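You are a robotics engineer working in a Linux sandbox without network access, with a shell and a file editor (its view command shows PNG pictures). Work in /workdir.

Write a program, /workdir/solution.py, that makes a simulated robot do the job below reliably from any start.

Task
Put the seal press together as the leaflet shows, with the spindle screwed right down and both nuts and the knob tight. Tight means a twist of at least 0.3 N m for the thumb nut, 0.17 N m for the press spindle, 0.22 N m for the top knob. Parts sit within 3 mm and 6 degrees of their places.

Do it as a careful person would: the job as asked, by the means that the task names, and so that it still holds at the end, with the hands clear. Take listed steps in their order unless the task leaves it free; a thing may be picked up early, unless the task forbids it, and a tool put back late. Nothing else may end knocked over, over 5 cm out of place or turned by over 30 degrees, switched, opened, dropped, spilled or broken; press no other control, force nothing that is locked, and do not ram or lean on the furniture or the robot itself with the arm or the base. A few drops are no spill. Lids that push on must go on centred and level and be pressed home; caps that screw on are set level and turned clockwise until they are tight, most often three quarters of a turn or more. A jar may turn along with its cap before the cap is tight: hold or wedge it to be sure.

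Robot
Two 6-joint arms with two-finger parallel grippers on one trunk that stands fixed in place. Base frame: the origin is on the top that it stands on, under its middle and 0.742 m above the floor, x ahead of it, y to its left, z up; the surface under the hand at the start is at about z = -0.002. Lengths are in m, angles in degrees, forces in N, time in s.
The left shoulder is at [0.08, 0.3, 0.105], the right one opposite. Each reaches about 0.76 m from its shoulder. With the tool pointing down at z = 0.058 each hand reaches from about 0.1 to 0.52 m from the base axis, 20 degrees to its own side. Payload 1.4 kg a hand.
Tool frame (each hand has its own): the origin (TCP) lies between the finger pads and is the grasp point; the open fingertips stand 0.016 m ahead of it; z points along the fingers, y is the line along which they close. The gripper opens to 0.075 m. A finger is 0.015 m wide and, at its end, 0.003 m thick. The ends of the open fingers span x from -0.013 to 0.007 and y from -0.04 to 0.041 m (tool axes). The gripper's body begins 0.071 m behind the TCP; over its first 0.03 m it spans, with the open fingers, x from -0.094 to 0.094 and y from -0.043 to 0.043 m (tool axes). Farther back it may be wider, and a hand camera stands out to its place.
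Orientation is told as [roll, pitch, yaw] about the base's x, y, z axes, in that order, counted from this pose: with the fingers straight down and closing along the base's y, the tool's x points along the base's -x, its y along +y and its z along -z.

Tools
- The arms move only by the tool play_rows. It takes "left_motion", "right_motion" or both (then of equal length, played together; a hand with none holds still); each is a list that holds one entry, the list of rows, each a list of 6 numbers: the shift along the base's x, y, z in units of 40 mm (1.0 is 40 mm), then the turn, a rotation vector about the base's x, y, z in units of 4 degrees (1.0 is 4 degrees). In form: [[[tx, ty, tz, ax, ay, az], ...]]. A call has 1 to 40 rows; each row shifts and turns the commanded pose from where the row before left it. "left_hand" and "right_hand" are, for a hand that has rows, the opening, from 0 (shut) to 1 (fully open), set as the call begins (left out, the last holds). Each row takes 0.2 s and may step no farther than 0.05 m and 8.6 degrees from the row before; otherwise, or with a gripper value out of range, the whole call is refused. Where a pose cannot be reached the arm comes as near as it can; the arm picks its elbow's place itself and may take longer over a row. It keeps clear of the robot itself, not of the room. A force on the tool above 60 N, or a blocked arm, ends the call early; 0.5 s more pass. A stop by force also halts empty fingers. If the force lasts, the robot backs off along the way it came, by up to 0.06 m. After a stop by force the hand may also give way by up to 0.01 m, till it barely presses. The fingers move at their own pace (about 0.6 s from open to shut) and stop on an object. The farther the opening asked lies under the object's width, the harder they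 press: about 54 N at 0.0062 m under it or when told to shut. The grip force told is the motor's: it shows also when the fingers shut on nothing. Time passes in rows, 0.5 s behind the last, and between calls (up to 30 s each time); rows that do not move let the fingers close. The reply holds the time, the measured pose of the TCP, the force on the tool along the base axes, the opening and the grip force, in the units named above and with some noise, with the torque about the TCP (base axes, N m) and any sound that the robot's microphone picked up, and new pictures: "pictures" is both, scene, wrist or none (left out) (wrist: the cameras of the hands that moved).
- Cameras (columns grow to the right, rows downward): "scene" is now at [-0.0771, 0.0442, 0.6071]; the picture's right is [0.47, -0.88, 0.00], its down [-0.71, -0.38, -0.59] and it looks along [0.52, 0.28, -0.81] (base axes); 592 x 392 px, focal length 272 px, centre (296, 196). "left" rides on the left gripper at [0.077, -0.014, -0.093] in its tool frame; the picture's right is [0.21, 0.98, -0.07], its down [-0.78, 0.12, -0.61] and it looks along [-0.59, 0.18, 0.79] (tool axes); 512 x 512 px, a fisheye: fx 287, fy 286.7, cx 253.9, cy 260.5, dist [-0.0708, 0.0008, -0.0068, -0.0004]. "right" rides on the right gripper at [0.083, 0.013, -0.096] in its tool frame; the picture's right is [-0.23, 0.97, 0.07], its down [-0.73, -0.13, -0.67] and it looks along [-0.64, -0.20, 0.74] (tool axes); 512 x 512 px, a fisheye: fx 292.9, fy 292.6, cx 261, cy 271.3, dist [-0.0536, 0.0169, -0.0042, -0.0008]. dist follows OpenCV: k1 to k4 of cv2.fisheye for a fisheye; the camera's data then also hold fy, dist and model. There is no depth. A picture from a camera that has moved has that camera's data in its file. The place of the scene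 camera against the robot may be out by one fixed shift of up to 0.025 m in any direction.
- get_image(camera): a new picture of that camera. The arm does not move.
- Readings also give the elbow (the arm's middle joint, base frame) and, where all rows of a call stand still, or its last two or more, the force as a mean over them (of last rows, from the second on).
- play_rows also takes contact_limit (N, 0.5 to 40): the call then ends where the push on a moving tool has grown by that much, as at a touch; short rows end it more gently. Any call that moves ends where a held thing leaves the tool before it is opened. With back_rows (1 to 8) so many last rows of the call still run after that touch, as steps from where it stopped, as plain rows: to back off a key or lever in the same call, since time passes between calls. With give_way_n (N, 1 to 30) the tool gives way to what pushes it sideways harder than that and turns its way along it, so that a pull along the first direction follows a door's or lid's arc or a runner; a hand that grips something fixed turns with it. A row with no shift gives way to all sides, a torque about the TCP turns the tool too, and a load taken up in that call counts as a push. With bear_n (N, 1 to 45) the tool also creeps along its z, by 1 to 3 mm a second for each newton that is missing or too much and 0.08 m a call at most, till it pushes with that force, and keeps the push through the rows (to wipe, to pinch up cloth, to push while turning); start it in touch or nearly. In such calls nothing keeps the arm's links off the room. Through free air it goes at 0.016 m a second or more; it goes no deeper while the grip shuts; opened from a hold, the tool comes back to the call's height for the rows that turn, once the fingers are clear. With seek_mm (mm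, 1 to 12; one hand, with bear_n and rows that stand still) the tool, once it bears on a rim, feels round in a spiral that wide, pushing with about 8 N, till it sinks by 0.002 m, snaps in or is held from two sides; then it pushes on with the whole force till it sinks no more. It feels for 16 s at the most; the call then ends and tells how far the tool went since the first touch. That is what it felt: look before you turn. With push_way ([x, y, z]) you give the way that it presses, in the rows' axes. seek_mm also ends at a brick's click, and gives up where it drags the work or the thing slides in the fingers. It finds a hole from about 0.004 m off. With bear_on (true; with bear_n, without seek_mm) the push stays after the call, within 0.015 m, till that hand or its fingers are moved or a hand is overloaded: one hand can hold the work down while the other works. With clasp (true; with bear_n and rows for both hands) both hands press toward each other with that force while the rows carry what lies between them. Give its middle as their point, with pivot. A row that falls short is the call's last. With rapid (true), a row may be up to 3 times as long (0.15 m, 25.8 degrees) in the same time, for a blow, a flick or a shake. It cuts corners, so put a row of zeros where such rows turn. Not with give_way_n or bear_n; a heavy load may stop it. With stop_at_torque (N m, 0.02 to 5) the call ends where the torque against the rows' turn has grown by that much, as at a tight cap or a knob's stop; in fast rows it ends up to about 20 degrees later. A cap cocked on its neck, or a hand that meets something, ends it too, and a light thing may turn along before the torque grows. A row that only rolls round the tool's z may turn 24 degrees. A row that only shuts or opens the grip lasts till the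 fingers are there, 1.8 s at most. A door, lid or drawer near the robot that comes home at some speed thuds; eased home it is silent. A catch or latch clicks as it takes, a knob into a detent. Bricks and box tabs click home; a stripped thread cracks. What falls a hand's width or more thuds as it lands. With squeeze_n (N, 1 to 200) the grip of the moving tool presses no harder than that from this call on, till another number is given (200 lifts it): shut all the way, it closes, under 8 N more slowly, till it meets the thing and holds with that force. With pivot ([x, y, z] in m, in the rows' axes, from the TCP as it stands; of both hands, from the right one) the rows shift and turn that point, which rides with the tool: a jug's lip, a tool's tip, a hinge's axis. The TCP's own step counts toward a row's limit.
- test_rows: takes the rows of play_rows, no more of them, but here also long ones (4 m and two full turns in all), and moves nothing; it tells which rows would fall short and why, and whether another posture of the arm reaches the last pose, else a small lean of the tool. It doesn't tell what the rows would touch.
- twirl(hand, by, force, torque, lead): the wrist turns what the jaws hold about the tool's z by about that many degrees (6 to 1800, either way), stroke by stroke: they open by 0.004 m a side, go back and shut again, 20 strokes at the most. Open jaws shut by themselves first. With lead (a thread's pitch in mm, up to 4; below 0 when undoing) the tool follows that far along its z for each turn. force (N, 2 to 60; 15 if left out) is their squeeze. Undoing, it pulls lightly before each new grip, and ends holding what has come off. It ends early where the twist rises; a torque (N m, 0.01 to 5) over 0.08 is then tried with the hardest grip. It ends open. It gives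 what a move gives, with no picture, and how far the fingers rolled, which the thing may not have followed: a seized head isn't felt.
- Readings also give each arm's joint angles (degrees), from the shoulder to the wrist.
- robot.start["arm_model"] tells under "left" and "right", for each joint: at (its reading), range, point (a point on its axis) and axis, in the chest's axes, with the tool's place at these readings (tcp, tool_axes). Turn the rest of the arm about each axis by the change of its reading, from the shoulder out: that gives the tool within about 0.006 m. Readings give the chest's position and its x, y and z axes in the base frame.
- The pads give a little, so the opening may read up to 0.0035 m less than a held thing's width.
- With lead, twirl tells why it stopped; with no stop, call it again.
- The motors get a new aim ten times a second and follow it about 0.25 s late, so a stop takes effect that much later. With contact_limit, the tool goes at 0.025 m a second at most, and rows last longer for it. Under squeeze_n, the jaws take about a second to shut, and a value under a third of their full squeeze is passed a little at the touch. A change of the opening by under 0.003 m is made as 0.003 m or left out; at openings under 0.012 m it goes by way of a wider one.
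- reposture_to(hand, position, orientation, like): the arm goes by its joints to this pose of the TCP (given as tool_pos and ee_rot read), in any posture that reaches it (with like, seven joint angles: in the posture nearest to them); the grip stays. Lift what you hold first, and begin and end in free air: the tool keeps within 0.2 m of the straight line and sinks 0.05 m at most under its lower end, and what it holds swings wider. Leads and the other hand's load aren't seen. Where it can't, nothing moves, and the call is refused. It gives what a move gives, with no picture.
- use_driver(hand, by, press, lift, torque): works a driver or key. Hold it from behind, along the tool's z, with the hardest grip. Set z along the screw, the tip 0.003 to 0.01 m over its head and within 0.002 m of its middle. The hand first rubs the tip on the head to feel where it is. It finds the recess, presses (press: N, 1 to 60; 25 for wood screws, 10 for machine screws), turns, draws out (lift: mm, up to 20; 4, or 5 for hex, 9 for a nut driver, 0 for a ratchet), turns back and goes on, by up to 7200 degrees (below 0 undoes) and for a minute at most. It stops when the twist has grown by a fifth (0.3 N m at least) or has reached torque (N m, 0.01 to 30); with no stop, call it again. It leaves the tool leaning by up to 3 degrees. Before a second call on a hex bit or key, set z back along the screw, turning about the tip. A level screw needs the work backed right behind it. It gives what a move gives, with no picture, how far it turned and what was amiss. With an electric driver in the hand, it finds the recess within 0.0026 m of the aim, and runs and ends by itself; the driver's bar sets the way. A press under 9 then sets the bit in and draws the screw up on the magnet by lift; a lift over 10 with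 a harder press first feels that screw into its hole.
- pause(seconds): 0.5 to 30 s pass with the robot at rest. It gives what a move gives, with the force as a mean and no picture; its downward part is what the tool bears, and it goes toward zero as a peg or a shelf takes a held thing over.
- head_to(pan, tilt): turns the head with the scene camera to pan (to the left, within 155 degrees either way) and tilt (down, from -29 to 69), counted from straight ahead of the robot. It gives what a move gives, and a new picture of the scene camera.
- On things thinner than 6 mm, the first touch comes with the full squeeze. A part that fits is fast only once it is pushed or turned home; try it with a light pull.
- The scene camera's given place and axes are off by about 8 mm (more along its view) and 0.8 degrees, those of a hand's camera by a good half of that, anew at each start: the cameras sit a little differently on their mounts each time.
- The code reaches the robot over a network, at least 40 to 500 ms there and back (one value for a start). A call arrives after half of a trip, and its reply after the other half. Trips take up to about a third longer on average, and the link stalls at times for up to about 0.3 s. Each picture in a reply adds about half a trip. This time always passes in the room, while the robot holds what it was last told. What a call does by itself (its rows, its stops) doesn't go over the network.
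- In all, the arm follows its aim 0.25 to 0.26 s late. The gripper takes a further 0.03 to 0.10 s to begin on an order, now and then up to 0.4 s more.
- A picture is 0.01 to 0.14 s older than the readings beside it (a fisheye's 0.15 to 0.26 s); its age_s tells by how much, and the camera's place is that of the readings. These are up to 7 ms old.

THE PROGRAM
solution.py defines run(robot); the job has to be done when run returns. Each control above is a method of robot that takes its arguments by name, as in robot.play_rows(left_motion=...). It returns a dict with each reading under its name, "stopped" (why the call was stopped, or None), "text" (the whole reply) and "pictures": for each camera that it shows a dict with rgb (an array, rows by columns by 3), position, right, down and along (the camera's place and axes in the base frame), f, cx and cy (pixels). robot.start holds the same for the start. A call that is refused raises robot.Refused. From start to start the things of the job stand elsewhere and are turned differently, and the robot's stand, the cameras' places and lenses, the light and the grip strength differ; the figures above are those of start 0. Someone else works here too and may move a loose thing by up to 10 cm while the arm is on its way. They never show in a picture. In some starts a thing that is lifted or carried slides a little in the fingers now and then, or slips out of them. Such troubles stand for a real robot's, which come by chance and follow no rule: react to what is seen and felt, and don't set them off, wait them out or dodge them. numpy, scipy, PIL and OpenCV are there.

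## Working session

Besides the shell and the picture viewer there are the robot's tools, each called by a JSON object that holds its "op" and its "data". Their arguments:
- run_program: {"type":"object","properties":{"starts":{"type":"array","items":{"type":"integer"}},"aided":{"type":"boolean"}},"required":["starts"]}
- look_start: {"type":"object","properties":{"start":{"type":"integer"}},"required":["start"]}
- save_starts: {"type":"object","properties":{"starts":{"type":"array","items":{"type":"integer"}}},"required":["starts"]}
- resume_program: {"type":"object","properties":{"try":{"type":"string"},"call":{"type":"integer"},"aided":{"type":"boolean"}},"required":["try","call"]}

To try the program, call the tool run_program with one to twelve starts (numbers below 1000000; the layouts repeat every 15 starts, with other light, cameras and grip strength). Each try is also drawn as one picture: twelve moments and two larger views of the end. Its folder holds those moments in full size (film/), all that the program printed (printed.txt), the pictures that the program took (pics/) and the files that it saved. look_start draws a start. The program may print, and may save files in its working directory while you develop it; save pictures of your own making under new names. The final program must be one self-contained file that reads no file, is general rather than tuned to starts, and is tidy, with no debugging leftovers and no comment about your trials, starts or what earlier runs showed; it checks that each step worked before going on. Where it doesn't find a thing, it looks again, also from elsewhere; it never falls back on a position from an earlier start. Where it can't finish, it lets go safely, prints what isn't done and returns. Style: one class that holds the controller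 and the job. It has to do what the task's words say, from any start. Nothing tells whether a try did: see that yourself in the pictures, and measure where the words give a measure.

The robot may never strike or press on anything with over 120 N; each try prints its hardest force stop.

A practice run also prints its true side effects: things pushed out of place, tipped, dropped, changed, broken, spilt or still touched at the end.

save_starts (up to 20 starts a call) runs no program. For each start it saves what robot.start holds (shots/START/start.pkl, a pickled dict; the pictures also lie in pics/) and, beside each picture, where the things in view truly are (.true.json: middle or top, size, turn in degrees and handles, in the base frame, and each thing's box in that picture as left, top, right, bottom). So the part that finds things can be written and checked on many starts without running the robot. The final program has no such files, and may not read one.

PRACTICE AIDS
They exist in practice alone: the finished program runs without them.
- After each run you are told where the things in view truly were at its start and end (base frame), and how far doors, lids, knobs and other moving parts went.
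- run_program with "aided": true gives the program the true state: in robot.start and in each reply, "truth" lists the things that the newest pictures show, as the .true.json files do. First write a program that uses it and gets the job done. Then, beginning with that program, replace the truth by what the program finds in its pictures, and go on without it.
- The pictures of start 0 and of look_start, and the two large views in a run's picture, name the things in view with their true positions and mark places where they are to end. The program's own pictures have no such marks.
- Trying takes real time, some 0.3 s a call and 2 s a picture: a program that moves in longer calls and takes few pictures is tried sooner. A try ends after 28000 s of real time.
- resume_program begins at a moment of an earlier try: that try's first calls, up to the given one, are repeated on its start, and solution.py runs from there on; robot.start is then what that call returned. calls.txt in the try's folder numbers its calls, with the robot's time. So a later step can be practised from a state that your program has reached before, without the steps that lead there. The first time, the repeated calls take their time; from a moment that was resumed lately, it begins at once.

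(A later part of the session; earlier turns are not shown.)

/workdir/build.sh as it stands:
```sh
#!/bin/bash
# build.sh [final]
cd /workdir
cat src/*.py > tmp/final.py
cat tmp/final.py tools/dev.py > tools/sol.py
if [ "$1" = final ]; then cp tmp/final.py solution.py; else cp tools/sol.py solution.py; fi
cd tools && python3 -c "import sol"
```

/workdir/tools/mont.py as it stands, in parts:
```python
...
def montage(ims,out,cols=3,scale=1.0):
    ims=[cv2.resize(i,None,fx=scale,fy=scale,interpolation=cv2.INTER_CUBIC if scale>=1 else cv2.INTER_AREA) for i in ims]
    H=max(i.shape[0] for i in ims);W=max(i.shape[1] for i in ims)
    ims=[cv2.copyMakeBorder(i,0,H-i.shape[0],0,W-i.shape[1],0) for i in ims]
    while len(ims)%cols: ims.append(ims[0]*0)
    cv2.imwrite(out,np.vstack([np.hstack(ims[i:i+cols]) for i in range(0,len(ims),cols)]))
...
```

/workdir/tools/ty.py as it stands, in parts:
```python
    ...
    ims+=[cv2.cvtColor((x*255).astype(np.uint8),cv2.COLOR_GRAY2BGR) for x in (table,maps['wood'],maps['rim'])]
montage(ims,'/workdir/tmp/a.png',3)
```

{"op": "run_program", "data": {"starts": [115,116,117,118,119,120,121,122,123,125,126,127], "aided": false}}

```text
start 115: the program ran to its end; ended at 1628 s after 766 calls; force stops 0; side effects: none; picture: runs/045_start115/film.png
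truly, at the start (base frame, m): counter die middle [0.096, 0.003, 0.005], turned -123.0 degrees; spring sleeve middle [0.167, 0.353, 0.013], turned -7.0 degrees; spring sleeve middle [0.654, 0.269, 0.013], turned 40.0 degrees; die plate middle [0.517, 0.397, 0.013], turned 158.0 degrees; press bridge middle [0.4, 0.494, 0.007], turned -173.0 degrees; fly arm middle [0.205, -0.097, 0.009], turned 61.0 degrees; thumb nut middle [0.17, 0.127, 0.004], turned 145.0 degrees; thumb nut middle [0.091, 0.115, 0.004], turned -99.0 degrees; press spindle middle [0.316, 0.027, 0.034], turned -170.0 degrees; top knob middle [0.255, 0.252, 0.01], turned 85.0 degrees; spindle block middle [0.316, 0.027, 0.013], turned -156.0 degrees; leaflet middle [0.596, 0.014, 0.139], turned -135.0 degrees
truly, at the end (base frame, m): counter die middle [0.317, 0.211, 0.021], turned -101.0 degrees; spring sleeve middle [0.273, 0.167, 0.035], turned -127.0 degrees; die plate middle [0.317, 0.21, 0.055], turned -135.0 degrees; press bridge middle [0.317, 0.21, 0.091], turned -135.0 degrees; fly arm middle [0.317, 0.21, 0.136], turned 137.0 degrees; thumb nut middle [0.273, 0.167, 0.106], turned -89.0 degrees; thumb nut middle [0.361, 0.254, 0.106], turned 68.0 degrees; press spindle middle [0.317, 0.21, 0.106], turned 48.0 degrees; top knob middle [0.317, 0.21, 0.147], turned -154.0 degrees; spindle block middle [0.317, 0.025, 0.013], turned -156.0 degrees
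The seal press is put together.

start 116: the program ran to its end; ended at 4750 s after 2082 calls; force stops 0; side effects: none; picture: runs/045_start116/film.png
truly, at the start (base frame, m): counter die middle [0.524, -0.326, 0.009], turned 15.0 degrees; spring sleeve middle [0.133, -0.016, 0.017], turned 29.0 degrees; spring sleeve middle [0.669, -0.254, 0.017], turned 30.0 degrees; die plate middle [0.308, 0.097, 0.017], turned 152.0 degrees; press bridge middle [0.115, -0.135, 0.011], turned 148.0 degrees; fly arm middle [0.468, -0.057, 0.014], turned 168.0 degrees; thumb nut middle [0.192, 0.053, 0.008], turned 45.0 degrees; thumb nut middle [0.571, -0.267, 0.008], turned -21.0 degrees; press spindle middle [0.596, -0.141, 0.016], turned 15.0 degrees; top knob middle [0.246, 0.244, 0.014], turned -96.0 degrees; spindle block middle [0.494, -0.224, 0.018], turned -17.0 degrees; leaflet middle [0.553, 0.114, 0.134], turned -42.0 degrees
truly, at the end (base frame, m): counter die middle [0.338, -0.133, 0.026], turned 45.0 degrees; spring sleeve middle [0.388, -0.175, 0.04], turned -31.0 degrees; spring sleeve middle [0.289, -0.092, 0.04], turned 44.0 degrees; die plate middle [0.339, -0.133, 0.061], turned -41.0 degrees; press bridge middle [0.338, -0.132, 0.099], turned -40.0 degrees; fly arm middle [0.468, -0.057, 0.014], turned 168.0 degrees; thumb nut middle [0.387, -0.175, 0.114], turned 15.0 degrees; thumb nut middle [0.289, -0.091, 0.114], turned -92.0 degrees; press spindle middle [0.338, -0.132, 0.127], turned -84.0 degrees; top knob middle [0.246, 0.244, 0.014], turned -96.0 degrees; spindle block middle [0.494, -0.224, 0.018], turned -17.0 degrees
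Trouble: the spindle does not get tight.
Trouble: the spindle does not get tight.
Trouble: the spindle does not get tight.
Trouble: the spindle does not get tight.
Trouble: the spindle does not get tight.
Trouble: the spindle does not get tight.
Trouble: the spindle does not get tight.
Trouble: the spindle does not get tight.
Trouble: the spindle does not get tight.
Trouble: the spindle does not get tight.
Trouble: the spindle does not get tight.
Trouble: the spindle does not get tight.
Trouble: the spindle does not get tight.
Trouble: the spindle does not get tight.
Trouble: the spindle does not get tight.
Trouble: the spindle does not get tight.
Trouble: the spindle does not get tight.
Trouble: the spindle does not get tight.
Trouble: the spindle does not get tight.
Stopped: the spindle could not be fitted. Not done: spindle, fly arm, knob

start 117: the program ran to its end; ended at 1961 s after 955 calls; force stops 0; side effects: none; picture: runs/045_start117/film.png
truly, at the start (base frame, m): counter die middle [0.521, -0.504, 0.005], turned 30.0 degrees; spring sleeve middle [0.174, 0.084, 0.013], turned -28.0 degrees; die plate middle [0.448, -0.115, 0.013], turned -54.0 degrees; press bridge middle [0.165, -0.096, 0.007], turned -152.0 degrees; fly arm middle [0.738, -0.32, 0.01], turned -104.0 degrees; thumb nut middle [0.258, -0.364, 0.004], turned 70.0 degrees; thumb nut middle [0.07, 0.048, 0.004], turned -2.0 degrees; press spindle middle [0.508, -0.401, 0.011], turned -83.0 degrees; top knob middle [0.256, 0.004, 0.01], turned 149.0 degrees; spindle block middle [0.533, -0.35, 0.014], turned -73.0 degrees; leaflet middle [0.587, -0.007, 0.133], turned -54.0 degrees
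truly, at the end (base frame, m): counter die middle [0.355, -0.209, 0.021], turned 79.0 degrees; spring sleeve middle [0.317, -0.163, 0.035], turned 179.0 degrees; spring sleeve middle [0.394, -0.258, 0.035], turned -105.0 degrees; die plate middle [0.355, -0.21, 0.055], turned -51.0 degrees; press bridge middle [0.355, -0.209, 0.09], turned 129.0 degrees; fly arm middle [0.354, -0.209, 0.135], turned -167.0 degrees; thumb nut middle [0.394, -0.257, 0.105], turned -15.0 degrees; thumb nut middle [0.316, -0.163, 0.105], turned -177.0 degrees; press spindle middle [0.355, -0.209, 0.105], turned 103.0 degrees; top knob middle [0.355, -0.209, 0.145], turned 169.0 degrees; spindle block middle [0.527, -0.353, 0.014], turned -71.0 degrees
The seal press is put together.

start 118: the program ran to its end; ended at 1476 s after 848 calls; force stops 0; side effects: none; picture: runs/045_start118/film.png
truly, at the start (base frame, m): counter die middle [0.11, 0.085, 0.006], turned -139.0 degrees; spring sleeve middle [0.07, -0.089, 0.014], turned 166.0 degrees; spring sleeve middle [0.486, -0.433, 0.014], turned 65.0 degrees; die plate middle [0.497, -0.27, 0.014], turned -88.0 degrees; press bridge middle [0.316, 0.217, 0.008], turned -145.0 degrees; fly arm middle [0.421, -0.078, 0.011], turned 57.0 degrees; thumb nut middle [0.262, -0.279, 0.005], turned -168.0 degrees; thumb nut middle [0.33, -0.388, 0.005], turned -103.0 degrees; press spindle middle [0.411, -0.215, 0.013], turned 3.0 degrees; top knob middle [0.204, -0.08, 0.011], turned -142.0 degrees; spindle block middle [0.348, -0.308, 0.015], turned 36.0 degrees; leaflet middle [0.654, -0.142, 0.133], turned -85.0 degrees
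truly, at the end (base frame, m): counter die middle [0.297, -0.119, 0.022], turned 160.0 degrees; spring sleeve middle [0.303, -0.18, 0.036], turned 122.0 degrees; die plate middle [0.298, -0.118, 0.056], turned -85.0 degrees; press bridge middle [0.298, -0.119, 0.092], turned -85.0 degrees; fly arm middle [0.298, -0.119, 0.138], turned 102.0 degrees; thumb nut middle [0.303, -0.179, 0.107], turned -25.0 degrees; thumb nut middle [0.292, -0.056, 0.107], turned 81.0 degrees; press spindle middle [0.298, -0.119, 0.108], turned 102.0 degrees; top knob middle [0.298, -0.119, 0.148], turned 4.0 degrees; spindle block middle [0.348, -0.308, 0.015], turned 36.0 degrees
Trouble: the sleeve is not where it was.
The seal press is put together.

start 119: the program ran to its end; ended at 1021 s after 704 calls; force stops 0; side effects: none; picture: runs/045_start119/film.png
truly, at the start (base frame, m): counter die middle [0.171, 0.14, 0.003], turned -99.0 degrees; spring sleeve middle [0.386, -0.004, 0.011], turned 90.0 degrees; spring sleeve middle [0.069, -0.088, 0.011], turned -91.0 degrees; die plate middle [0.555, 0.245, 0.011], turned -116.0 degrees; press bridge middle [0.404, 0.475, 0.005], turned 44.0 degrees; fly arm middle [0.221, -0.136, 0.007], turned -145.0 degrees; thumb nut middle [0.475, 0.094, 0.002], turned -92.0 degrees; thumb nut middle [0.07, 0.127, 0.002], turned -120.0 degrees; press spindle middle [0.283, 0.035, 0.01], turned -59.0 degrees; top knob middle [0.412, 0.295, 0.008], turned -52.0 degrees; leaflet middle [0.543, -0.081, 0.134], turned -139.0 degrees; spindle block middle [0.185, 0.001, 0.011], turned -92.0 degrees
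truly, at the end (base frame, m): counter die middle [0.312, 0.152, 0.019], turned -61.0 degrees; spring sleeve middle [0.265, 0.111, 0.033], turned 35.0 degrees; die plate middle [0.311, 0.151, 0.053], turned 41.0 degrees; press bridge middle [0.311, 0.151, 0.089], turned 41.0 degrees; fly arm middle [0.221, -0.136, 0.007], turned -145.0 degrees; thumb nut middle [0.264, 0.111, 0.104], turned 120.0 degrees; thumb nut middle [0.358, 0.193, 0.104], turned 145.0 degrees; press spindle middle [0.283, 0.035, 0.01], turned -59.0 degrees; top knob middle [0.412, 0.295, 0.008], turned -52.0 degrees; spindle block middle [0.185, 0.001, 0.011], turned -92.0 degrees
Trouble: the fingers met something at the sleeve.
Trouble: the fingers met something at the sleeve.
Trouble: the left arm stopped in row 4 (left hand): the held thing left the tool; the commanded pose is now the measured one.
Trouble: there is no place to look from.
Trouble: there is no place to look from.
Trouble: there is no place to look from.
Trouble: there is no place to look from.
Trouble: there is no place to look from.
Trouble: there is no place to look from.
Trouble: there is no place to look from.
Trouble: there is no place to look from.
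Trouble: there is no place to look from.
Trouble: there is no place to look from.
Trouble: there is no place to look from.
Trouble: there is no place to look from.
Trouble: there is no place to look from.
Trouble: there is no place to look from.
Trouble: there is no place to look from.
Trouble: there is no place to look from.
Trouble: there is no place to look from.
Trouble: there is no place to look from.
Trouble: there is no place to look from.
Trouble: there is no place to look from.
Stopped: the spindle could not be fitted. Not done: spindle, fly arm, knob

start 120: the program ran to its end; ended at 1488 s after 806 calls; force stops 0; side effects: none; picture: runs/045_start120/film.png
truly, at the start (base frame, m): counter die middle [0.233, 0.085, 0.006], turned -48.0 degrees; spring sleeve middle [0.654, 0.193, 0.014], turned -17.0 degrees; spring sleeve middle [0.098, -0.004, 0.014], turned 104.0 degrees; die plate middle [0.244, 0.224, 0.014], turned 58.0 degrees; press bridge middle [0.612, 0.515, 0.008], turned 173.0 degrees; fly arm middle [0.314, -0.038, 0.01], turned -122.0 degrees; thumb nut middle [0.473, 0.364, 0.005], turned 141.0 degrees; thumb nut middle [0.06, 0.137, 0.005], turned 29.0 degrees; press spindle middle [0.186, 0.02, 0.034], turned -139.0 degrees; top knob middle [0.415, 0.289, 0.011], turned 62.0 degrees; spindle block middle [0.186, 0.02, 0.014], turned -150.0 degrees; leaflet middle [0.685, 0.015, 0.139], turned -132.0 degrees
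truly, at the end (base frame, m): counter die middle [0.37, 0.166, 0.021], turned -47.0 degrees; spring sleeve middle [0.33, 0.125, 0.034], turned -64.0 degrees; spring sleeve middle [0.412, 0.206, 0.034], turned 177.0 degrees; die plate middle [0.37, 0.165, 0.052], turned 44.0 degrees; press bridge middle [0.37, 0.165, 0.086], turned -136.0 degrees; fly arm middle [0.37, 0.166, 0.128], turned -16.0 degrees; thumb nut middle [0.33, 0.126, 0.1], turned 160.0 degrees; thumb nut middle [0.412, 0.206, 0.1], turned 135.0 degrees; press spindle middle [0.37, 0.165, 0.1], turned -105.0 degrees; top knob middle [0.37, 0.165, 0.138], turned -66.0 degrees; spindle block middle [0.188, 0.018, 0.014], turned -151.0 degrees
The seal press is put together.

start 121: the program ran to its end; ended at 2102 s after 1296 calls; force stops 0; side effects: none; picture: runs/045_start121/film.png
truly, at the start (base frame, m): counter die middle [0.079, 0.157, 0.009], turned 40.0 degrees; spring sleeve middle [0.565, -0.179, 0.017], turned 21.0 degrees; spring sleeve middle [0.189, -0.006, 0.017], turned 43.0 degrees; die plate middle [0.686, -0.294, 0.017], turned 41.0 degrees; press bridge middle [0.246, 0.065, 0.011], turned -41.0 degrees; fly arm middle [0.318, -0.29, 0.013], turned -78.0 degrees; thumb nut middle [0.469, -0.275, 0.008], turned -36.0 degrees; thumb nut middle [0.516, -0.345, 0.008], turned -39.0 degrees; press spindle middle [0.518, -0.103, 0.016], turned -153.0 degrees; top knob middle [0.198, -0.162, 0.014], turned -78.0 degrees; spindle block middle [0.556, -0.268, 0.018], turned -26.0 degrees; leaflet middle [0.59, 0.079, 0.141], turned -45.0 degrees
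truly, at the end (base frame, m): counter die middle [0.386, -0.165, 0.026], turned 56.0 degrees; spring sleeve middle [0.434, -0.21, 0.041], turned 0.0 degrees; spring sleeve middle [0.338, -0.12, 0.041], turned 110.0 degrees; die plate middle [0.386, -0.164, 0.062], turned -43.0 degrees; press bridge middle [0.386, -0.164, 0.1], turned 137.0 degrees; fly arm middle [0.386, -0.164, 0.149], turned 7.0 degrees; thumb nut middle [0.434, -0.209, 0.116], turned -92.0 degrees; thumb nut middle [0.338, -0.119, 0.116], turned -34.0 degrees; press spindle middle [0.386, -0.164, 0.117], turned -175.0 degrees; top knob middle [0.386, -0.164, 0.16], turned -136.0 degrees; spindle block middle [0.556, -0.268, 0.018], turned -26.0 degrees
Trouble: the die is not where it was.
Trouble: no clear way for the arm.
Trouble: no clear way for the arm.
Trouble: no clear way for the arm.
Trouble: no clear way for the arm.
Trouble: no clear way for the arm.
Trouble: no clear way for the arm.
Trouble: the right arm met something.
Trouble: the fingers met something at the die.
Trouble: the right arm stopped in row 2 (right hand): the held thing left the tool; the commanded pose is now the measured one.
The seal press is put together.

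start 122: the program ran to its end; ended at 1278 s after 737 calls; force stops 0; side effects: none; picture: runs/045_start122/film.png
truly, at the start (base frame, m): counter die middle [0.285, -0.45, 0.0], turned -60.0 degrees; spring sleeve middle [0.129, 0.124, 0.008], turned 12.0 degrees; spring sleeve middle [0.202, -0.15, 0.008], turned 24.0 degrees; die plate middle [0.205, 0.199, 0.008], turned -66.0 degrees; press bridge middle [0.407, 0.152, 0.002], turned 68.0 degrees; fly arm middle [0.435, -0.304, 0.004], turned -74.0 degrees; thumb nut middle [0.182, -0.206, -0.001], turned -84.0 degrees; thumb nut middle [0.217, -0.393, -0.001], turned -99.0 degrees; press spindle middle [0.275, -0.291, 0.006], turned 162.0 degrees; top knob middle [0.329, -0.026, 0.005], turned 150.0 degrees; spindle block middle [0.322, -0.36, 0.008], turned -39.0 degrees; leaflet middle [0.59, -0.272, 0.126], turned -86.0 degrees
truly, at the end (base frame, m): counter die middle [0.28, -0.163, 0.016], turned -8.0 degrees; spring sleeve middle [0.281, -0.103, 0.029], turned -8.0 degrees; spring sleeve middle [0.281, -0.223, 0.029], turned -37.0 degrees; die plate middle [0.281, -0.163, 0.049], turned -90.0 degrees; press bridge middle [0.281, -0.163, 0.084], turned 90.0 degrees; fly arm middle [0.281, -0.162, 0.128], turned 25.0 degrees; thumb nut middle [0.281, -0.223, 0.098], turned 58.0 degrees; thumb nut middle [0.281, -0.102, 0.098], turned 169.0 degrees; press spindle middle [0.281, -0.163, 0.099], turned -67.0 degrees; top knob middle [0.281, -0.163, 0.138], turned 157.0 degrees; spindle block middle [0.322, -0.36, 0.008], turned -39.0 degrees; leaflet middle [0.59, -0.272, 0.126], turned -86.0 degrees
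The seal press is put together.

start 123: the program ran to its end; ended at 1315 s after 793 calls; force stops 0; side effects: none; picture: runs/045_start123/film.png
truly, at the start (base frame, m): counter die middle [0.211, -0.237, 0.007], turned -135.0 degrees; spring sleeve middle [0.346, -0.497, 0.015], turned 87.0 degrees; spring sleeve middle [0.163, 0.009, 0.015], turned -61.0 degrees; die plate middle [0.43, -0.106, 0.015], turned -154.0 degrees; press bridge middle [0.222, 0.254, 0.009], turned -57.0 degrees; fly arm middle [0.49, -0.261, 0.011], turned -96.0 degrees; thumb nut middle [0.314, 0.162, 0.006], turned -79.0 degrees; thumb nut middle [0.191, -0.397, 0.006], turned -86.0 degrees; press spindle middle [0.326, -0.385, 0.013], turned 143.0 degrees; top knob middle [0.086, 0.015, 0.012], turned 138.0 degrees; spindle block middle [0.37, -0.282, 0.015], turned -81.0 degrees; leaflet middle [0.622, -0.007, 0.122], turned -84.0 degrees
truly, at the end (base frame, m): counter die middle [0.309, -0.097, 0.023], turned -125.0 degrees; spring sleeve middle [0.303, -0.034, 0.038], turned -175.0 degrees; spring sleeve middle [0.317, -0.161, 0.038], turned 160.0 degrees; die plate middle [0.31, -0.097, 0.058], turned -85.0 degrees; press bridge middle [0.31, -0.096, 0.096], turned -84.0 degrees; fly arm middle [0.31, -0.096, 0.143], turned -115.0 degrees; thumb nut middle [0.316, -0.161, 0.111], turned 76.0 degrees; thumb nut middle [0.304, -0.033, 0.111], turned 164.0 degrees; press spindle middle [0.31, -0.096, 0.112], turned 156.0 degrees; top knob middle [0.31, -0.096, 0.153], turned -86.0 degrees; spindle block middle [0.37, -0.282, 0.015], turned -81.0 degrees
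The seal press is put together.

start 125: the program ran to its end; ended at 1544 s after 1043 calls; force stops 0; side effects: none; picture: runs/045_start125/film.png
truly, at the start (base frame, m): counter die middle [0.387, -0.062, 0.003], turned 96.0 degrees; spring sleeve middle [0.611, -0.351, 0.011], turned 87.0 degrees; spring sleeve middle [0.348, 0.103, 0.011], turned 4.0 degrees; die plate middle [0.212, -0.172, 0.011], turned -55.0 degrees; press bridge middle [0.235, 0.207, 0.005], turned 44.0 degrees; fly arm middle [0.516, -0.134, 0.008], turned -43.0 degrees; thumb nut middle [0.408, -0.155, 0.002], turned -49.0 degrees; thumb nut middle [0.353, -0.292, 0.002], turned -6.0 degrees; press spindle middle [0.446, -0.263, 0.033], turned 62.0 degrees; top knob middle [0.239, 0.016, 0.008], turned 142.0 degrees; spindle block middle [0.446, -0.263, 0.012], turned -39.0 degrees; leaflet middle [0.54, 0.13, 0.121], turned -52.0 degrees
truly, at the end (base frame, m): counter die middle [0.311, -0.13, 0.019], turned 91.0 degrees; spring sleeve middle [0.273, -0.082, 0.033], turned 157.0 degrees; spring sleeve middle [0.349, -0.179, 0.033], turned -41.0 degrees; die plate middle [0.31, -0.13, 0.053], turned 128.0 degrees; press bridge middle [0.311, -0.131, 0.088], turned -51.0 degrees; fly arm middle [0.311, -0.131, 0.133], turned 52.0 degrees; thumb nut middle [0.349, -0.178, 0.103], turned -73.0 degrees; thumb nut middle [0.272, -0.083, 0.103], turned 36.0 degrees; press spindle middle [0.311, -0.131, 0.104], turned -40.0 degrees; top knob middle [0.311, -0.131, 0.144], turned 85.0 degrees; spindle block middle [0.447, -0.264, 0.012], turned -39.0 degrees
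Trouble: the right arm stopped in row 7 (right hand): the held thing left the tool; the commanded pose is now the measured one.
The seal press is put together.

start 126: the program ran to its end; ended at 1352 s after 697 calls; force stops 0; side effects: none; picture: runs/045_start126/film.png
truly, at the start (base frame, m): counter die middle [0.391, 0.502, 0.002], turned -108.0 degrees; spring sleeve middle [0.128, 0.117, 0.009], turned 46.0 degrees; spring sleeve middle [0.246, -0.142, 0.009], turned 171.0 degrees; die plate middle [0.119, 0.528, 0.009], turned 140.0 degrees; press bridge middle [0.198, 0.405, 0.004], turned 167.0 degrees; fly arm middle [0.37, 0.152, 0.006], turned 125.0 degrees; thumb nut middle [0.132, -0.017, 0.001], turned -54.0 degrees; thumb nut middle [0.246, 0.011, 0.001], turned 98.0 degrees; press spindle middle [0.325, -0.035, 0.03], turned -30.0 degrees; top knob middle [0.396, 0.306, 0.006], turned 93.0 degrees; leaflet middle [0.599, 0.12, 0.135], turned -88.0 degrees; spindle block middle [0.325, -0.035, 0.01], turned -55.0 degrees
truly, at the end (base frame, m): counter die middle [0.262, 0.191, 0.017], turned -146.0 degrees; spring sleeve middle [0.262, 0.251, 0.03], turned 141.0 degrees; die plate middle [0.263, 0.192, 0.049], turned -91.0 degrees; press bridge middle [0.263, 0.191, 0.084], turned 90.0 degrees; fly arm middle [0.262, 0.191, 0.127], turned 164.0 degrees; thumb nut middle [0.263, 0.251, 0.098], turned 113.0 degrees; thumb nut middle [0.262, 0.133, 0.098], turned -84.0 degrees; press spindle middle [0.263, 0.191, 0.099], turned 164.0 degrees; top knob middle [0.263, 0.191, 0.137], turned -168.0 degrees; spindle block middle [0.326, -0.035, 0.01], turned -55.0 degrees
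Trouble: the knob is not where it was.
The seal press is put together.

start 127: the program ran to its end; ended at 1745 s after 1074 calls; force stops 0; side effects: none; picture: runs/045_start127/film.png
truly, at the start (base frame, m): counter die middle [0.469, -0.339, 0.007], turned -168.0 degrees; spring sleeve middle [0.114, -0.125, 0.015], turned 160.0 degrees; spring sleeve middle [0.714, -0.287, 0.015], turned -159.0 degrees; die plate middle [0.148, 0.004, 0.015], turned -56.0 degrees; press bridge middle [0.224, 0.128, 0.009], turned -61.0 degrees; fly arm middle [0.27, -0.292, 0.011], turned -52.0 degrees; thumb nut middle [0.295, -0.194, 0.006], turned -138.0 degrees; thumb nut middle [0.449, -0.117, 0.006], turned 138.0 degrees; press spindle middle [0.536, -0.175, 0.014], turned -16.0 degrees; top knob middle [0.324, -0.031, 0.012], turned 123.0 degrees; spindle block middle [0.505, -0.255, 0.016], turned -47.0 degrees; leaflet middle [0.62, 0.058, 0.126], turned -46.0 degrees
truly, at the end (base frame, m): counter die middle [0.339, -0.14, 0.023], turned -92.0 degrees; spring sleeve middle [0.386, -0.183, 0.038], turned 116.0 degrees; spring sleeve middle [0.292, -0.098, 0.038], turned -94.0 degrees; die plate middle [0.339, -0.141, 0.058], turned 137.0 degrees; press bridge middle [0.339, -0.141, 0.095], turned 137.0 degrees; fly arm middle [0.339, -0.142, 0.141], turned -32.0 degrees; thumb nut middle [0.385, -0.183, 0.11], turned -114.0 degrees; thumb nut middle [0.292, -0.098, 0.11], turned 153.0 degrees; press spindle middle [0.339, -0.141, 0.111], turned -31.0 degrees; top knob middle [0.339, -0.141, 0.152], turned 81.0 degrees; spindle block middle [0.505, -0.255, 0.016], turned -47.0 degrees
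The seal press is put together.
```

View /workdir/runs/045_start116/film.png

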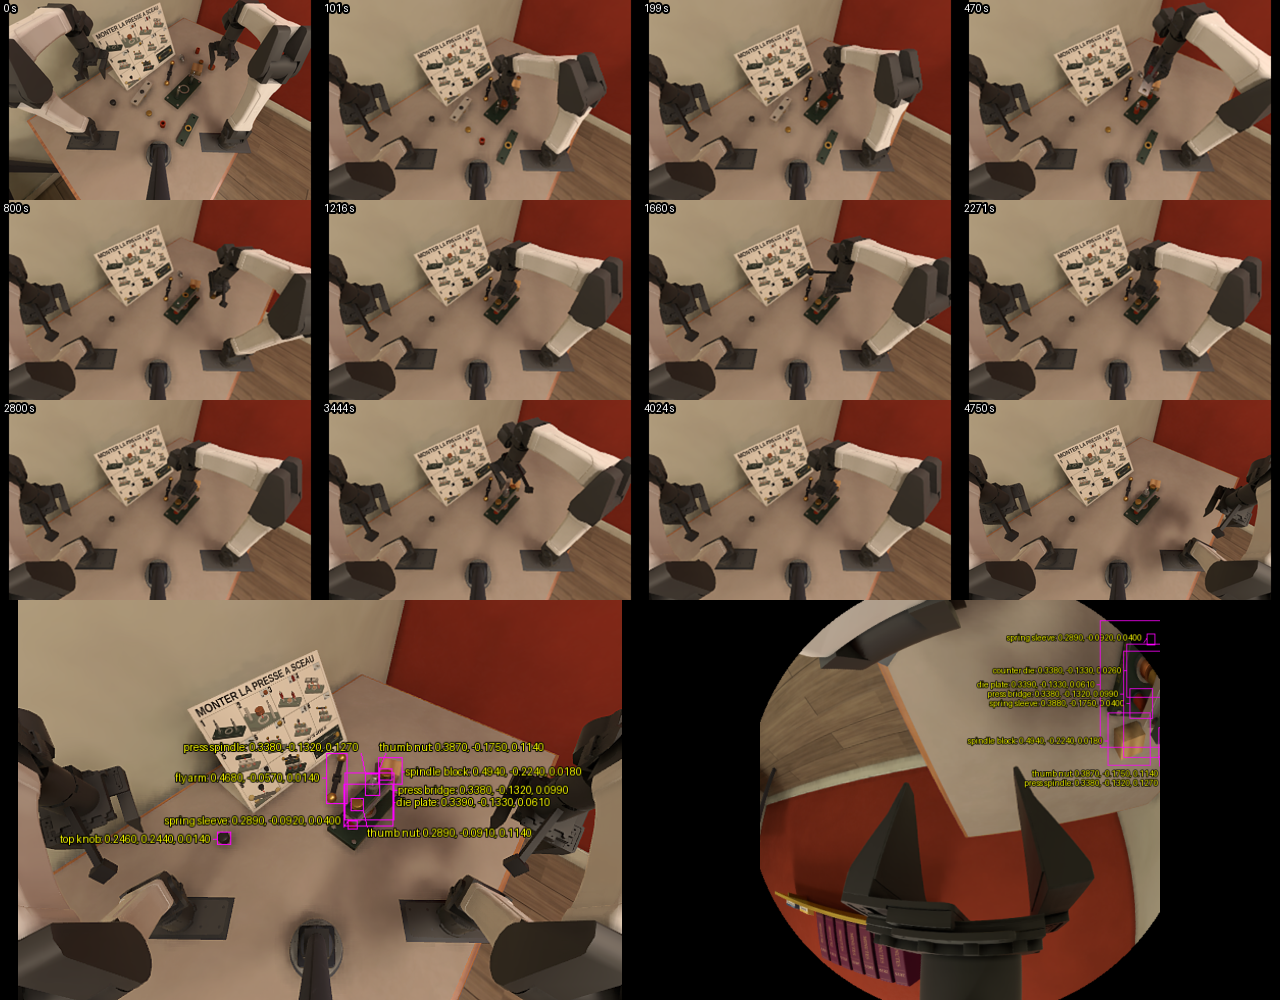

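View /workdir/runs/045_start119/film.png

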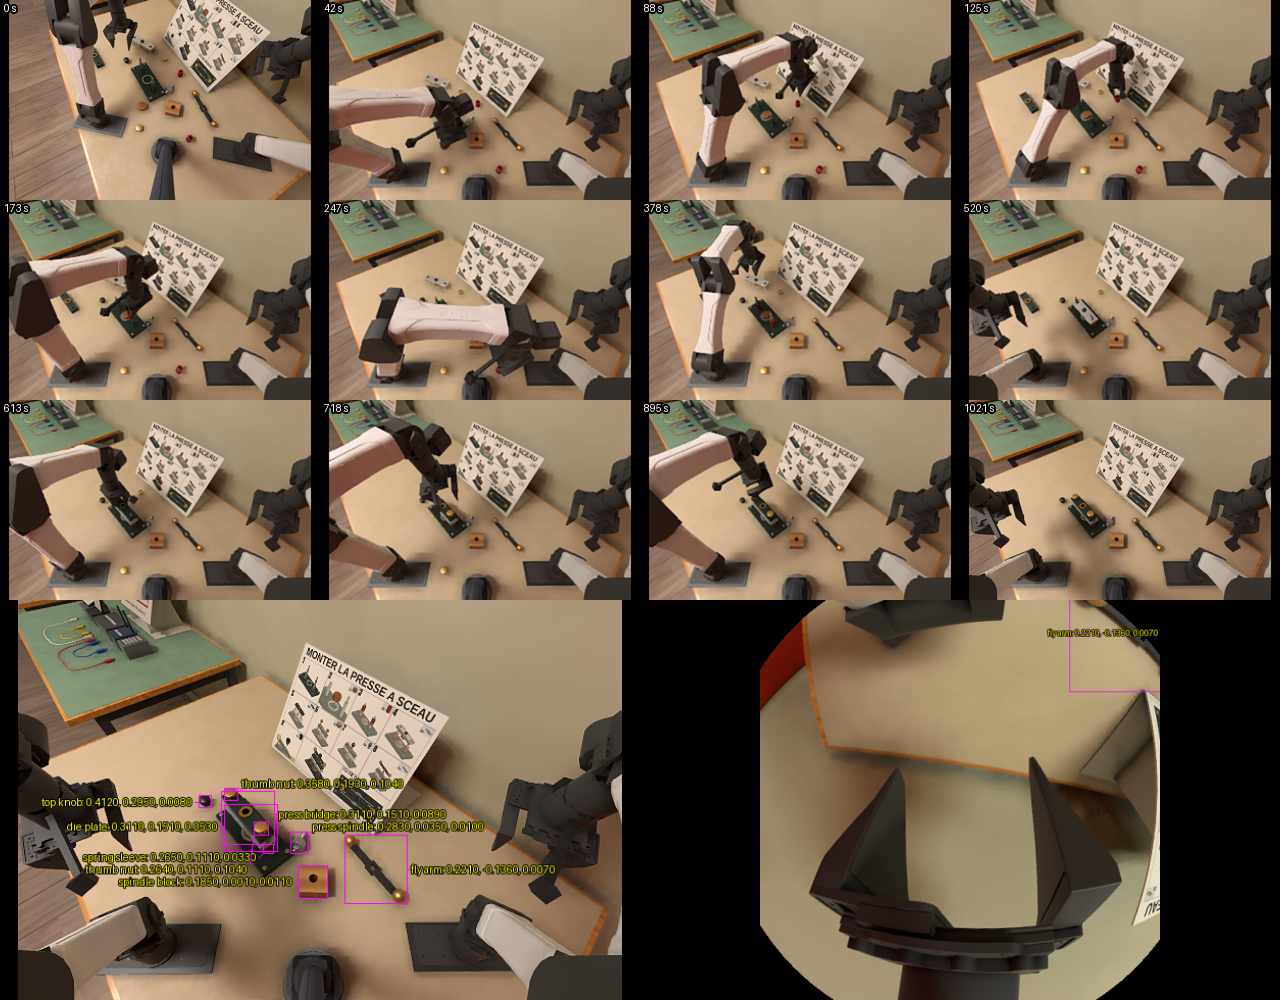

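```bash
cd /workdir && cp solution.py tmp/final_045.py; ls runs/045_start116 runs/045_start119; ls runs/045_start116/pics | grep png | tr '\n' ' '; echo; ls runs/045_start119/pics | grep png | tr '\n' ' '; cat tools/replay.py; cat tools/mont.py
```

```text
runs/045_start116:
calls.txt
film
film.png
pics
printed.txt
solution.py

runs/045_start119:
calls.txt
film
film.png
pics
printed.txt
solution.py
000_left.png 000_right.png 000_scene.png 003_scene.png 006_right.png 009_right.png 011_right.png 014_right.png 016_right.png 019_right.png 037_right.png 040_right.png 047_right.png 080_right.png 083_right.png 085_right.png 1018_right.png 1085_right.png 1152_right.png 1218_right.png 121_right.png 124_right.png 127_right.png 130_right.png 1329_right.png 137_right.png 1395_right.png 139_right.png 142_right.png 144_right.png 1462_right.png 1528_right.png 153_right.png 1637_right.png 1704_right.png 1770_right.png 177_right.png 180_right.png 1835_right.png 1901_right.png 1967_right.png 202_right.png 2033_right.png 204_right.png 2098_right.png 210_right.png 234_right.png 237_right.png 239_right.png 246_right.png 248_right.png 260_right.png 276_right.png 284_right.png 299_right.png 301_right.png 339_right.png 341_right.png 348_right.png 419_right.png 421_right.png 423_right.png 430_right.png 433_right.png 450_right.png 452_right.png 456_right.png 458_right.png 464_right.png 467_right.png 469_right.png 472_right.png 482_right.png 493_right.png 495_right.png 499_right.png 501_right.png 507_right.png 509_right.png 511_right.png 513_right.png 529_right.png 531_right.png 533_right.png 583_right.png 585_right.png 594_right.png 596_right.png 602_right.png 646_right.png 648_right.png 650_right.png 666_right.png 668_right.png 670_right.png 718_right.png 720_right.png 722_right.png 742_right.png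 744_right.png 750_right.png 798_right.png 800_right.png 815_right.png 883_right.png 950_right.png 
000_left.png 000_right.png 000_scene.png 003_scene.png 006_left.png 009_left.png 011_left.png 014_left.png 016_left.png 019_left.png 023_left.png 025_left.png 032_left.png 035_left.png 038_left.png 040_left.png 064_left.png 067_left.png 100_left.png 102_left.png 109_left.png 151_left.png 153_left.png 156_left.png 164_left.png 167_left.png 192_left.png 194_left.png 199_left.png 201_left.png 203_left.png 223_left.png 230_left.png 232_left.png 235_left.png 266_left.png 270_left.png 272_left.png 279_left.png 281_left.png 283_left.png 285_left.png 294_left.png 317_left.png 333_left.png 368_left.png 370_left.png 376_left.png 442_left.png 444_left.png 446_left.png 454_left.png 456_left.png 472_left.png 474_left.png 476_left.png 479_scene.png 481_left.png 484_left.png 486_left.png 500_left.png 502_left.png 506_left.png 508_left.png 514_left.png 516_left.png 518_left.png 520_left.png 539_left.png 541_left.png 557_left.png 560_left.png 566_left.png 603_left.png 605_left.png 607_left.png 621_left.png 624_left.png 673_left.png 675_left.png 678_left.png 681_left.png 687_left.png 689_left.png 691_left.png 693_left.png 706_left.png 708_left.png 711_left.png 758_left.png 760_left.png # replays a logged run from its last mark before a call; stops when that call has returned
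from sol import *
from show import load,rgb
class Stop(BaseException):pass
class Tape:
    class Refused(Exception):pass
    def __init__(s,L,i,end):s.L,s.i,s.end,s.start,s.worst=L,i,end,L[0][2],0
    def go(s,**k):
        if s.i>=s.end:raise Stop
        s.i+=1;n,a,r=s.L[s.i];r=dict(r,fits=[])
        for h in HANDS:
            if h+'_motion' in k:
                x,y=np.array(k[h+'_motion']),np.array(a.get(h+'_motion',[]));s.worst=max(s.worst,np.abs(x-y).max() if x.shape==y.shape else 99)
        for p in r['pictures'].values():rgb(p)
        return r
    play_rows=head_to=go
_L={}
def replay(run,end,cls=SealPress,quiet=True):
    if run not in _L:_L.clear();_L[run]=load(run)
    f=max(f for f in glob.glob(f'/workdir/runs/{run}/mark_*.pkl') if int(f.split('_')[-2])<end);i=int(f.split('_')[-2])
    j=cls.__new__(cls);j.__dict__.update(pickle.load(open(f,'rb'))[1]);j.done=set(j.done)
    j.robot=Tape(_L[run],i,end);j.reply=_L[run][i][2]
    try:
        while j.open_steps():j.step(*j.open_steps()[0])
    except Stop:pass
    return j
class AtLoad(SealPress):
    def sight_load(s,arm,p):
        if s.robot.i>=s.robot.end:s.pic=p;s.arm=arm;raise Stop
        super().sight_load(arm,p)
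import sys,pickle,cv2,numpy as np
def montage(ims,out,cols=3,scale=1.0):
    ims=[cv2.resize(i,None,fx=scale,fy=scale,interpolation=cv2.INTER_CUBIC if scale>=1 else cv2.INTER_AREA) for i in ims]
    H=max(i.shape[0] for i in ims);W=max(i.shape[1] for i in ims)
    ims=[cv2.copyMakeBorder(i,0,H-i.shape[0],0,W-i.shape[1],0) for i in ims]
    while len(ims)%cols: ims.append(ims[0]*0)
    cv2.imwrite(out,np.vstack([np.hstack(ims[i:i+cols]) for i in range(0,len(ims),cols)]))
if __name__=='__main__':
    L=pickle.load(open(sys.argv[1]+'/log.pkl','rb'));ims=[]
    for i in eval(sys.argv[2]):
        for c,p in L[i][2]['pictures'].items():
            im=np.ascontiguousarray(p['rgb'][...,::-1]);cv2.putText(im,f'{i}{c[0]}',(2,20),0,0.7,(0,255,255),2);ims.append(im)
    montage(ims,sys.argv[3],int(sys.argv[4]),float(sys.argv[5]))
```

```bash
cd /workdir/tools && python3 - <<'E'
from mont import *
ims=[]
for i in (744,750,798,800,815,883):
    im=cv2.imread(f'/workdir/runs/045_start116/pics/{i:03d}_right.png');im=(255*(im/255.)**.7).astype(np.uint8);cv2.putText(im,str(i),(2,20),0,.7,(0,255,255),2);ims.append(im)
montage(ims,'/workdir/tmp/a.png',3)
E
sed -n 790,890p ../runs/045_start116/calls.txt | awk '{printf "%s:%s ",$1,$2} END {print ""}'; cat ../runs/045_start116/pics/883_right.json
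```

```text
790:1214.7 791:1216.4 792:1222.1 793:1223.2 794:1228.0 795:1229.7 796:1235.4 797:1236.3 798:1241.2 799:1242.7 800:1248.0 801:1249.0 802:1253.9 803:1255.6 804:1260.4 805:1261.6 806:1266.5 807:1268.1 808:1273.4 809:1274.4 810:1279.2 811:1280.7 812:1286.0 813:1286.9 814:1288.0 815:1289.0 816:1290.1 817:1291.2 818:1292.2 819:1293.1 820:1298.7 821:1299.6 822:1301.7 823:1303.5 824:1304.6 825:1305.6 826:1306.5 827:1309.5 828:1310.9 829:1317.0 830:1318.0 831:1322.9 832:1324.3 833:1330.4 834:1331.4 835:1336.3 836:1337.9 837:1343.6 838:1344.6 839:1349.6 840:1351.1 841:1356.0 842:1357.1 843:1361.9 844:1363.6 845:1370.0 846:1371.1 847:1375.9 848:1377.4 849:1383.1 850:1384.1 851:1389.0 852:1390.5 853:1395.8 854:1396.9 855:1401.8 856:1403.2 857:1408.5 858:1409.5 859:1414.4 860:1416.1 861:1421.4 862:1422.5 863:1427.3 864:1429.0 865:1433.8 866:1434.9 867:1439.7 868:1441.6 869:1446.9 870:1448.0 871:1452.8 872:1454.5 873:1460.9 874:1462.0 875:1467.0 876:1468.6 877:1473.5 878:1474.5 879:1475.6 880:1476.7 881:1477.7 882:1478.8 883:1479.9 884:1480.7 885:1486.2 886:1487.0 887:1489.3 888:1491.2 889:1492.2 890:1493.3 
{"position": [0.2445, -0.1811, 0.2563], "right": [-0.4324, 0.9005, 0.047], "down": [0.4996, 0.1958, 0.8438], "along": [0.7506, 0.3883, -0.5346], "f": 278.4, "cx": 268.6, "cy": 250.0, "fy": 278.1, "dist": [-0.075, 0.0079, -0.0023, -0.0002], "model": "fisheye", "age_s": 0.237}
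```

View /workdir/tmp/a.png

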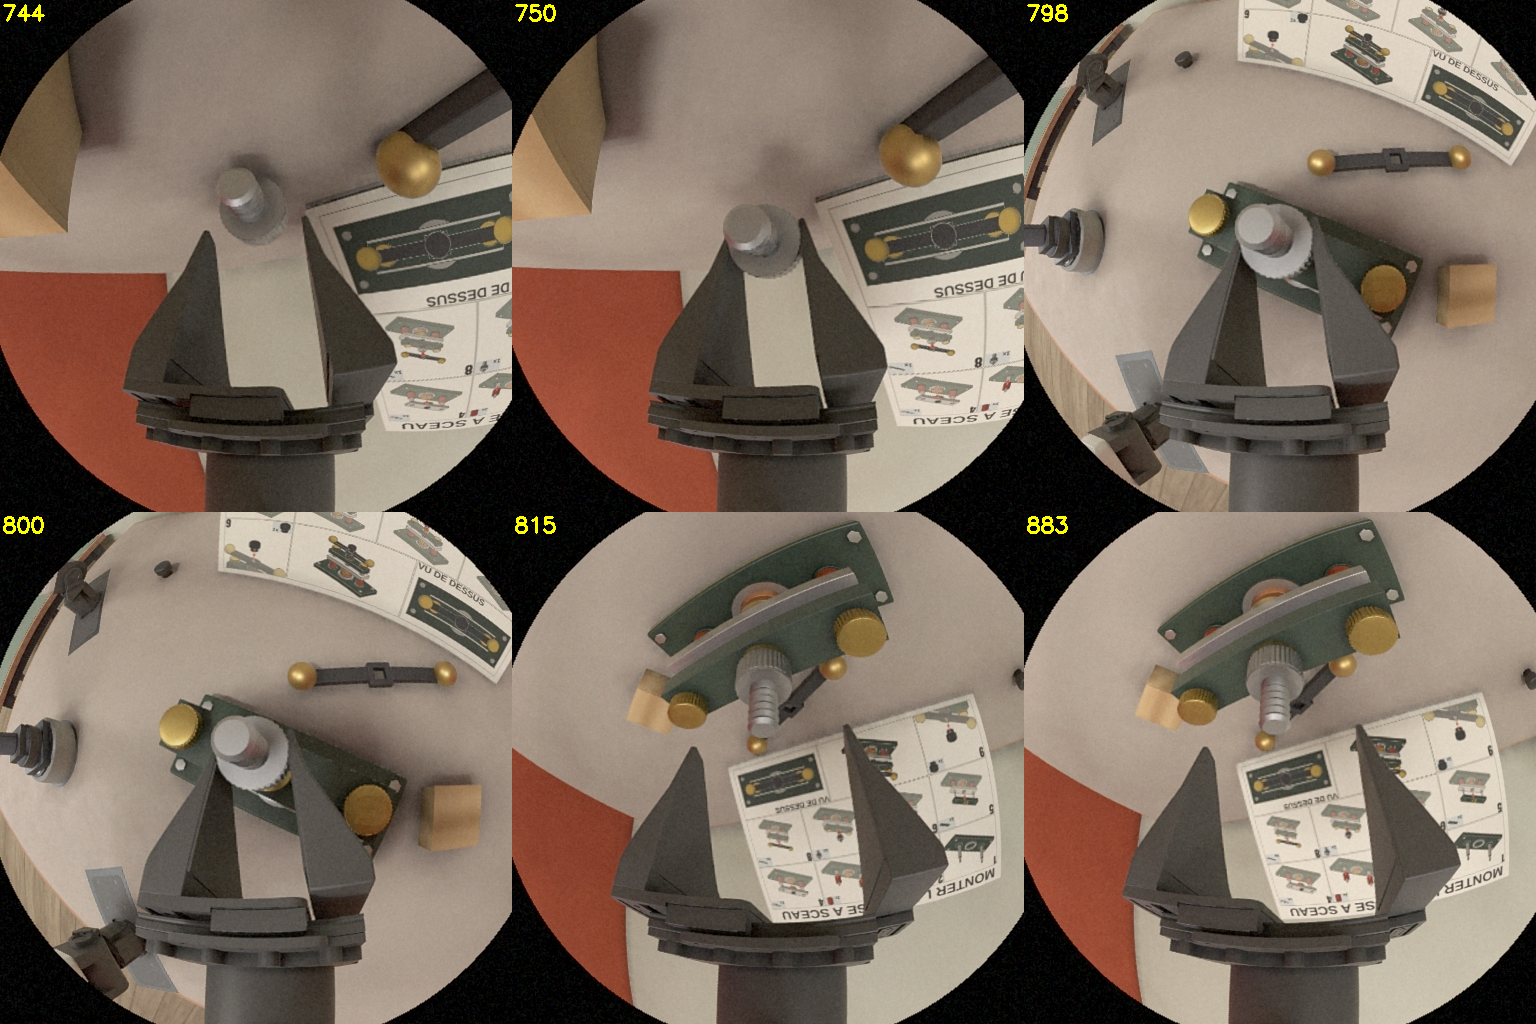

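```bash
cd /workdir/tools && python3 - <<'E'
from mont import *
ims=[]
for i in (718,720,722,742):
    im=cv2.imread(f'/workdir/runs/045_start116/pics/{i:03d}_right.png');im=(255*(im/255.)**.7).astype(np.uint8);cv2.putText(im,str(i),(2,20),0,.7,(0,255,255),2);ims.append(im)
for i in (758,760):
    im=cv2.imread(f'/workdir/runs/045_start119/pics/{i:03d}_left.png');im=(255*(im/255.)**.7).astype(np.uint8);cv2.putText(im,str(i),(2,20),0,.7,(0,255,255),2);ims.append(im)
montage(ims,'/workdir/tmp/a.png',3)
E
cd .. && ./build.sh
```

```text
(no output)
```

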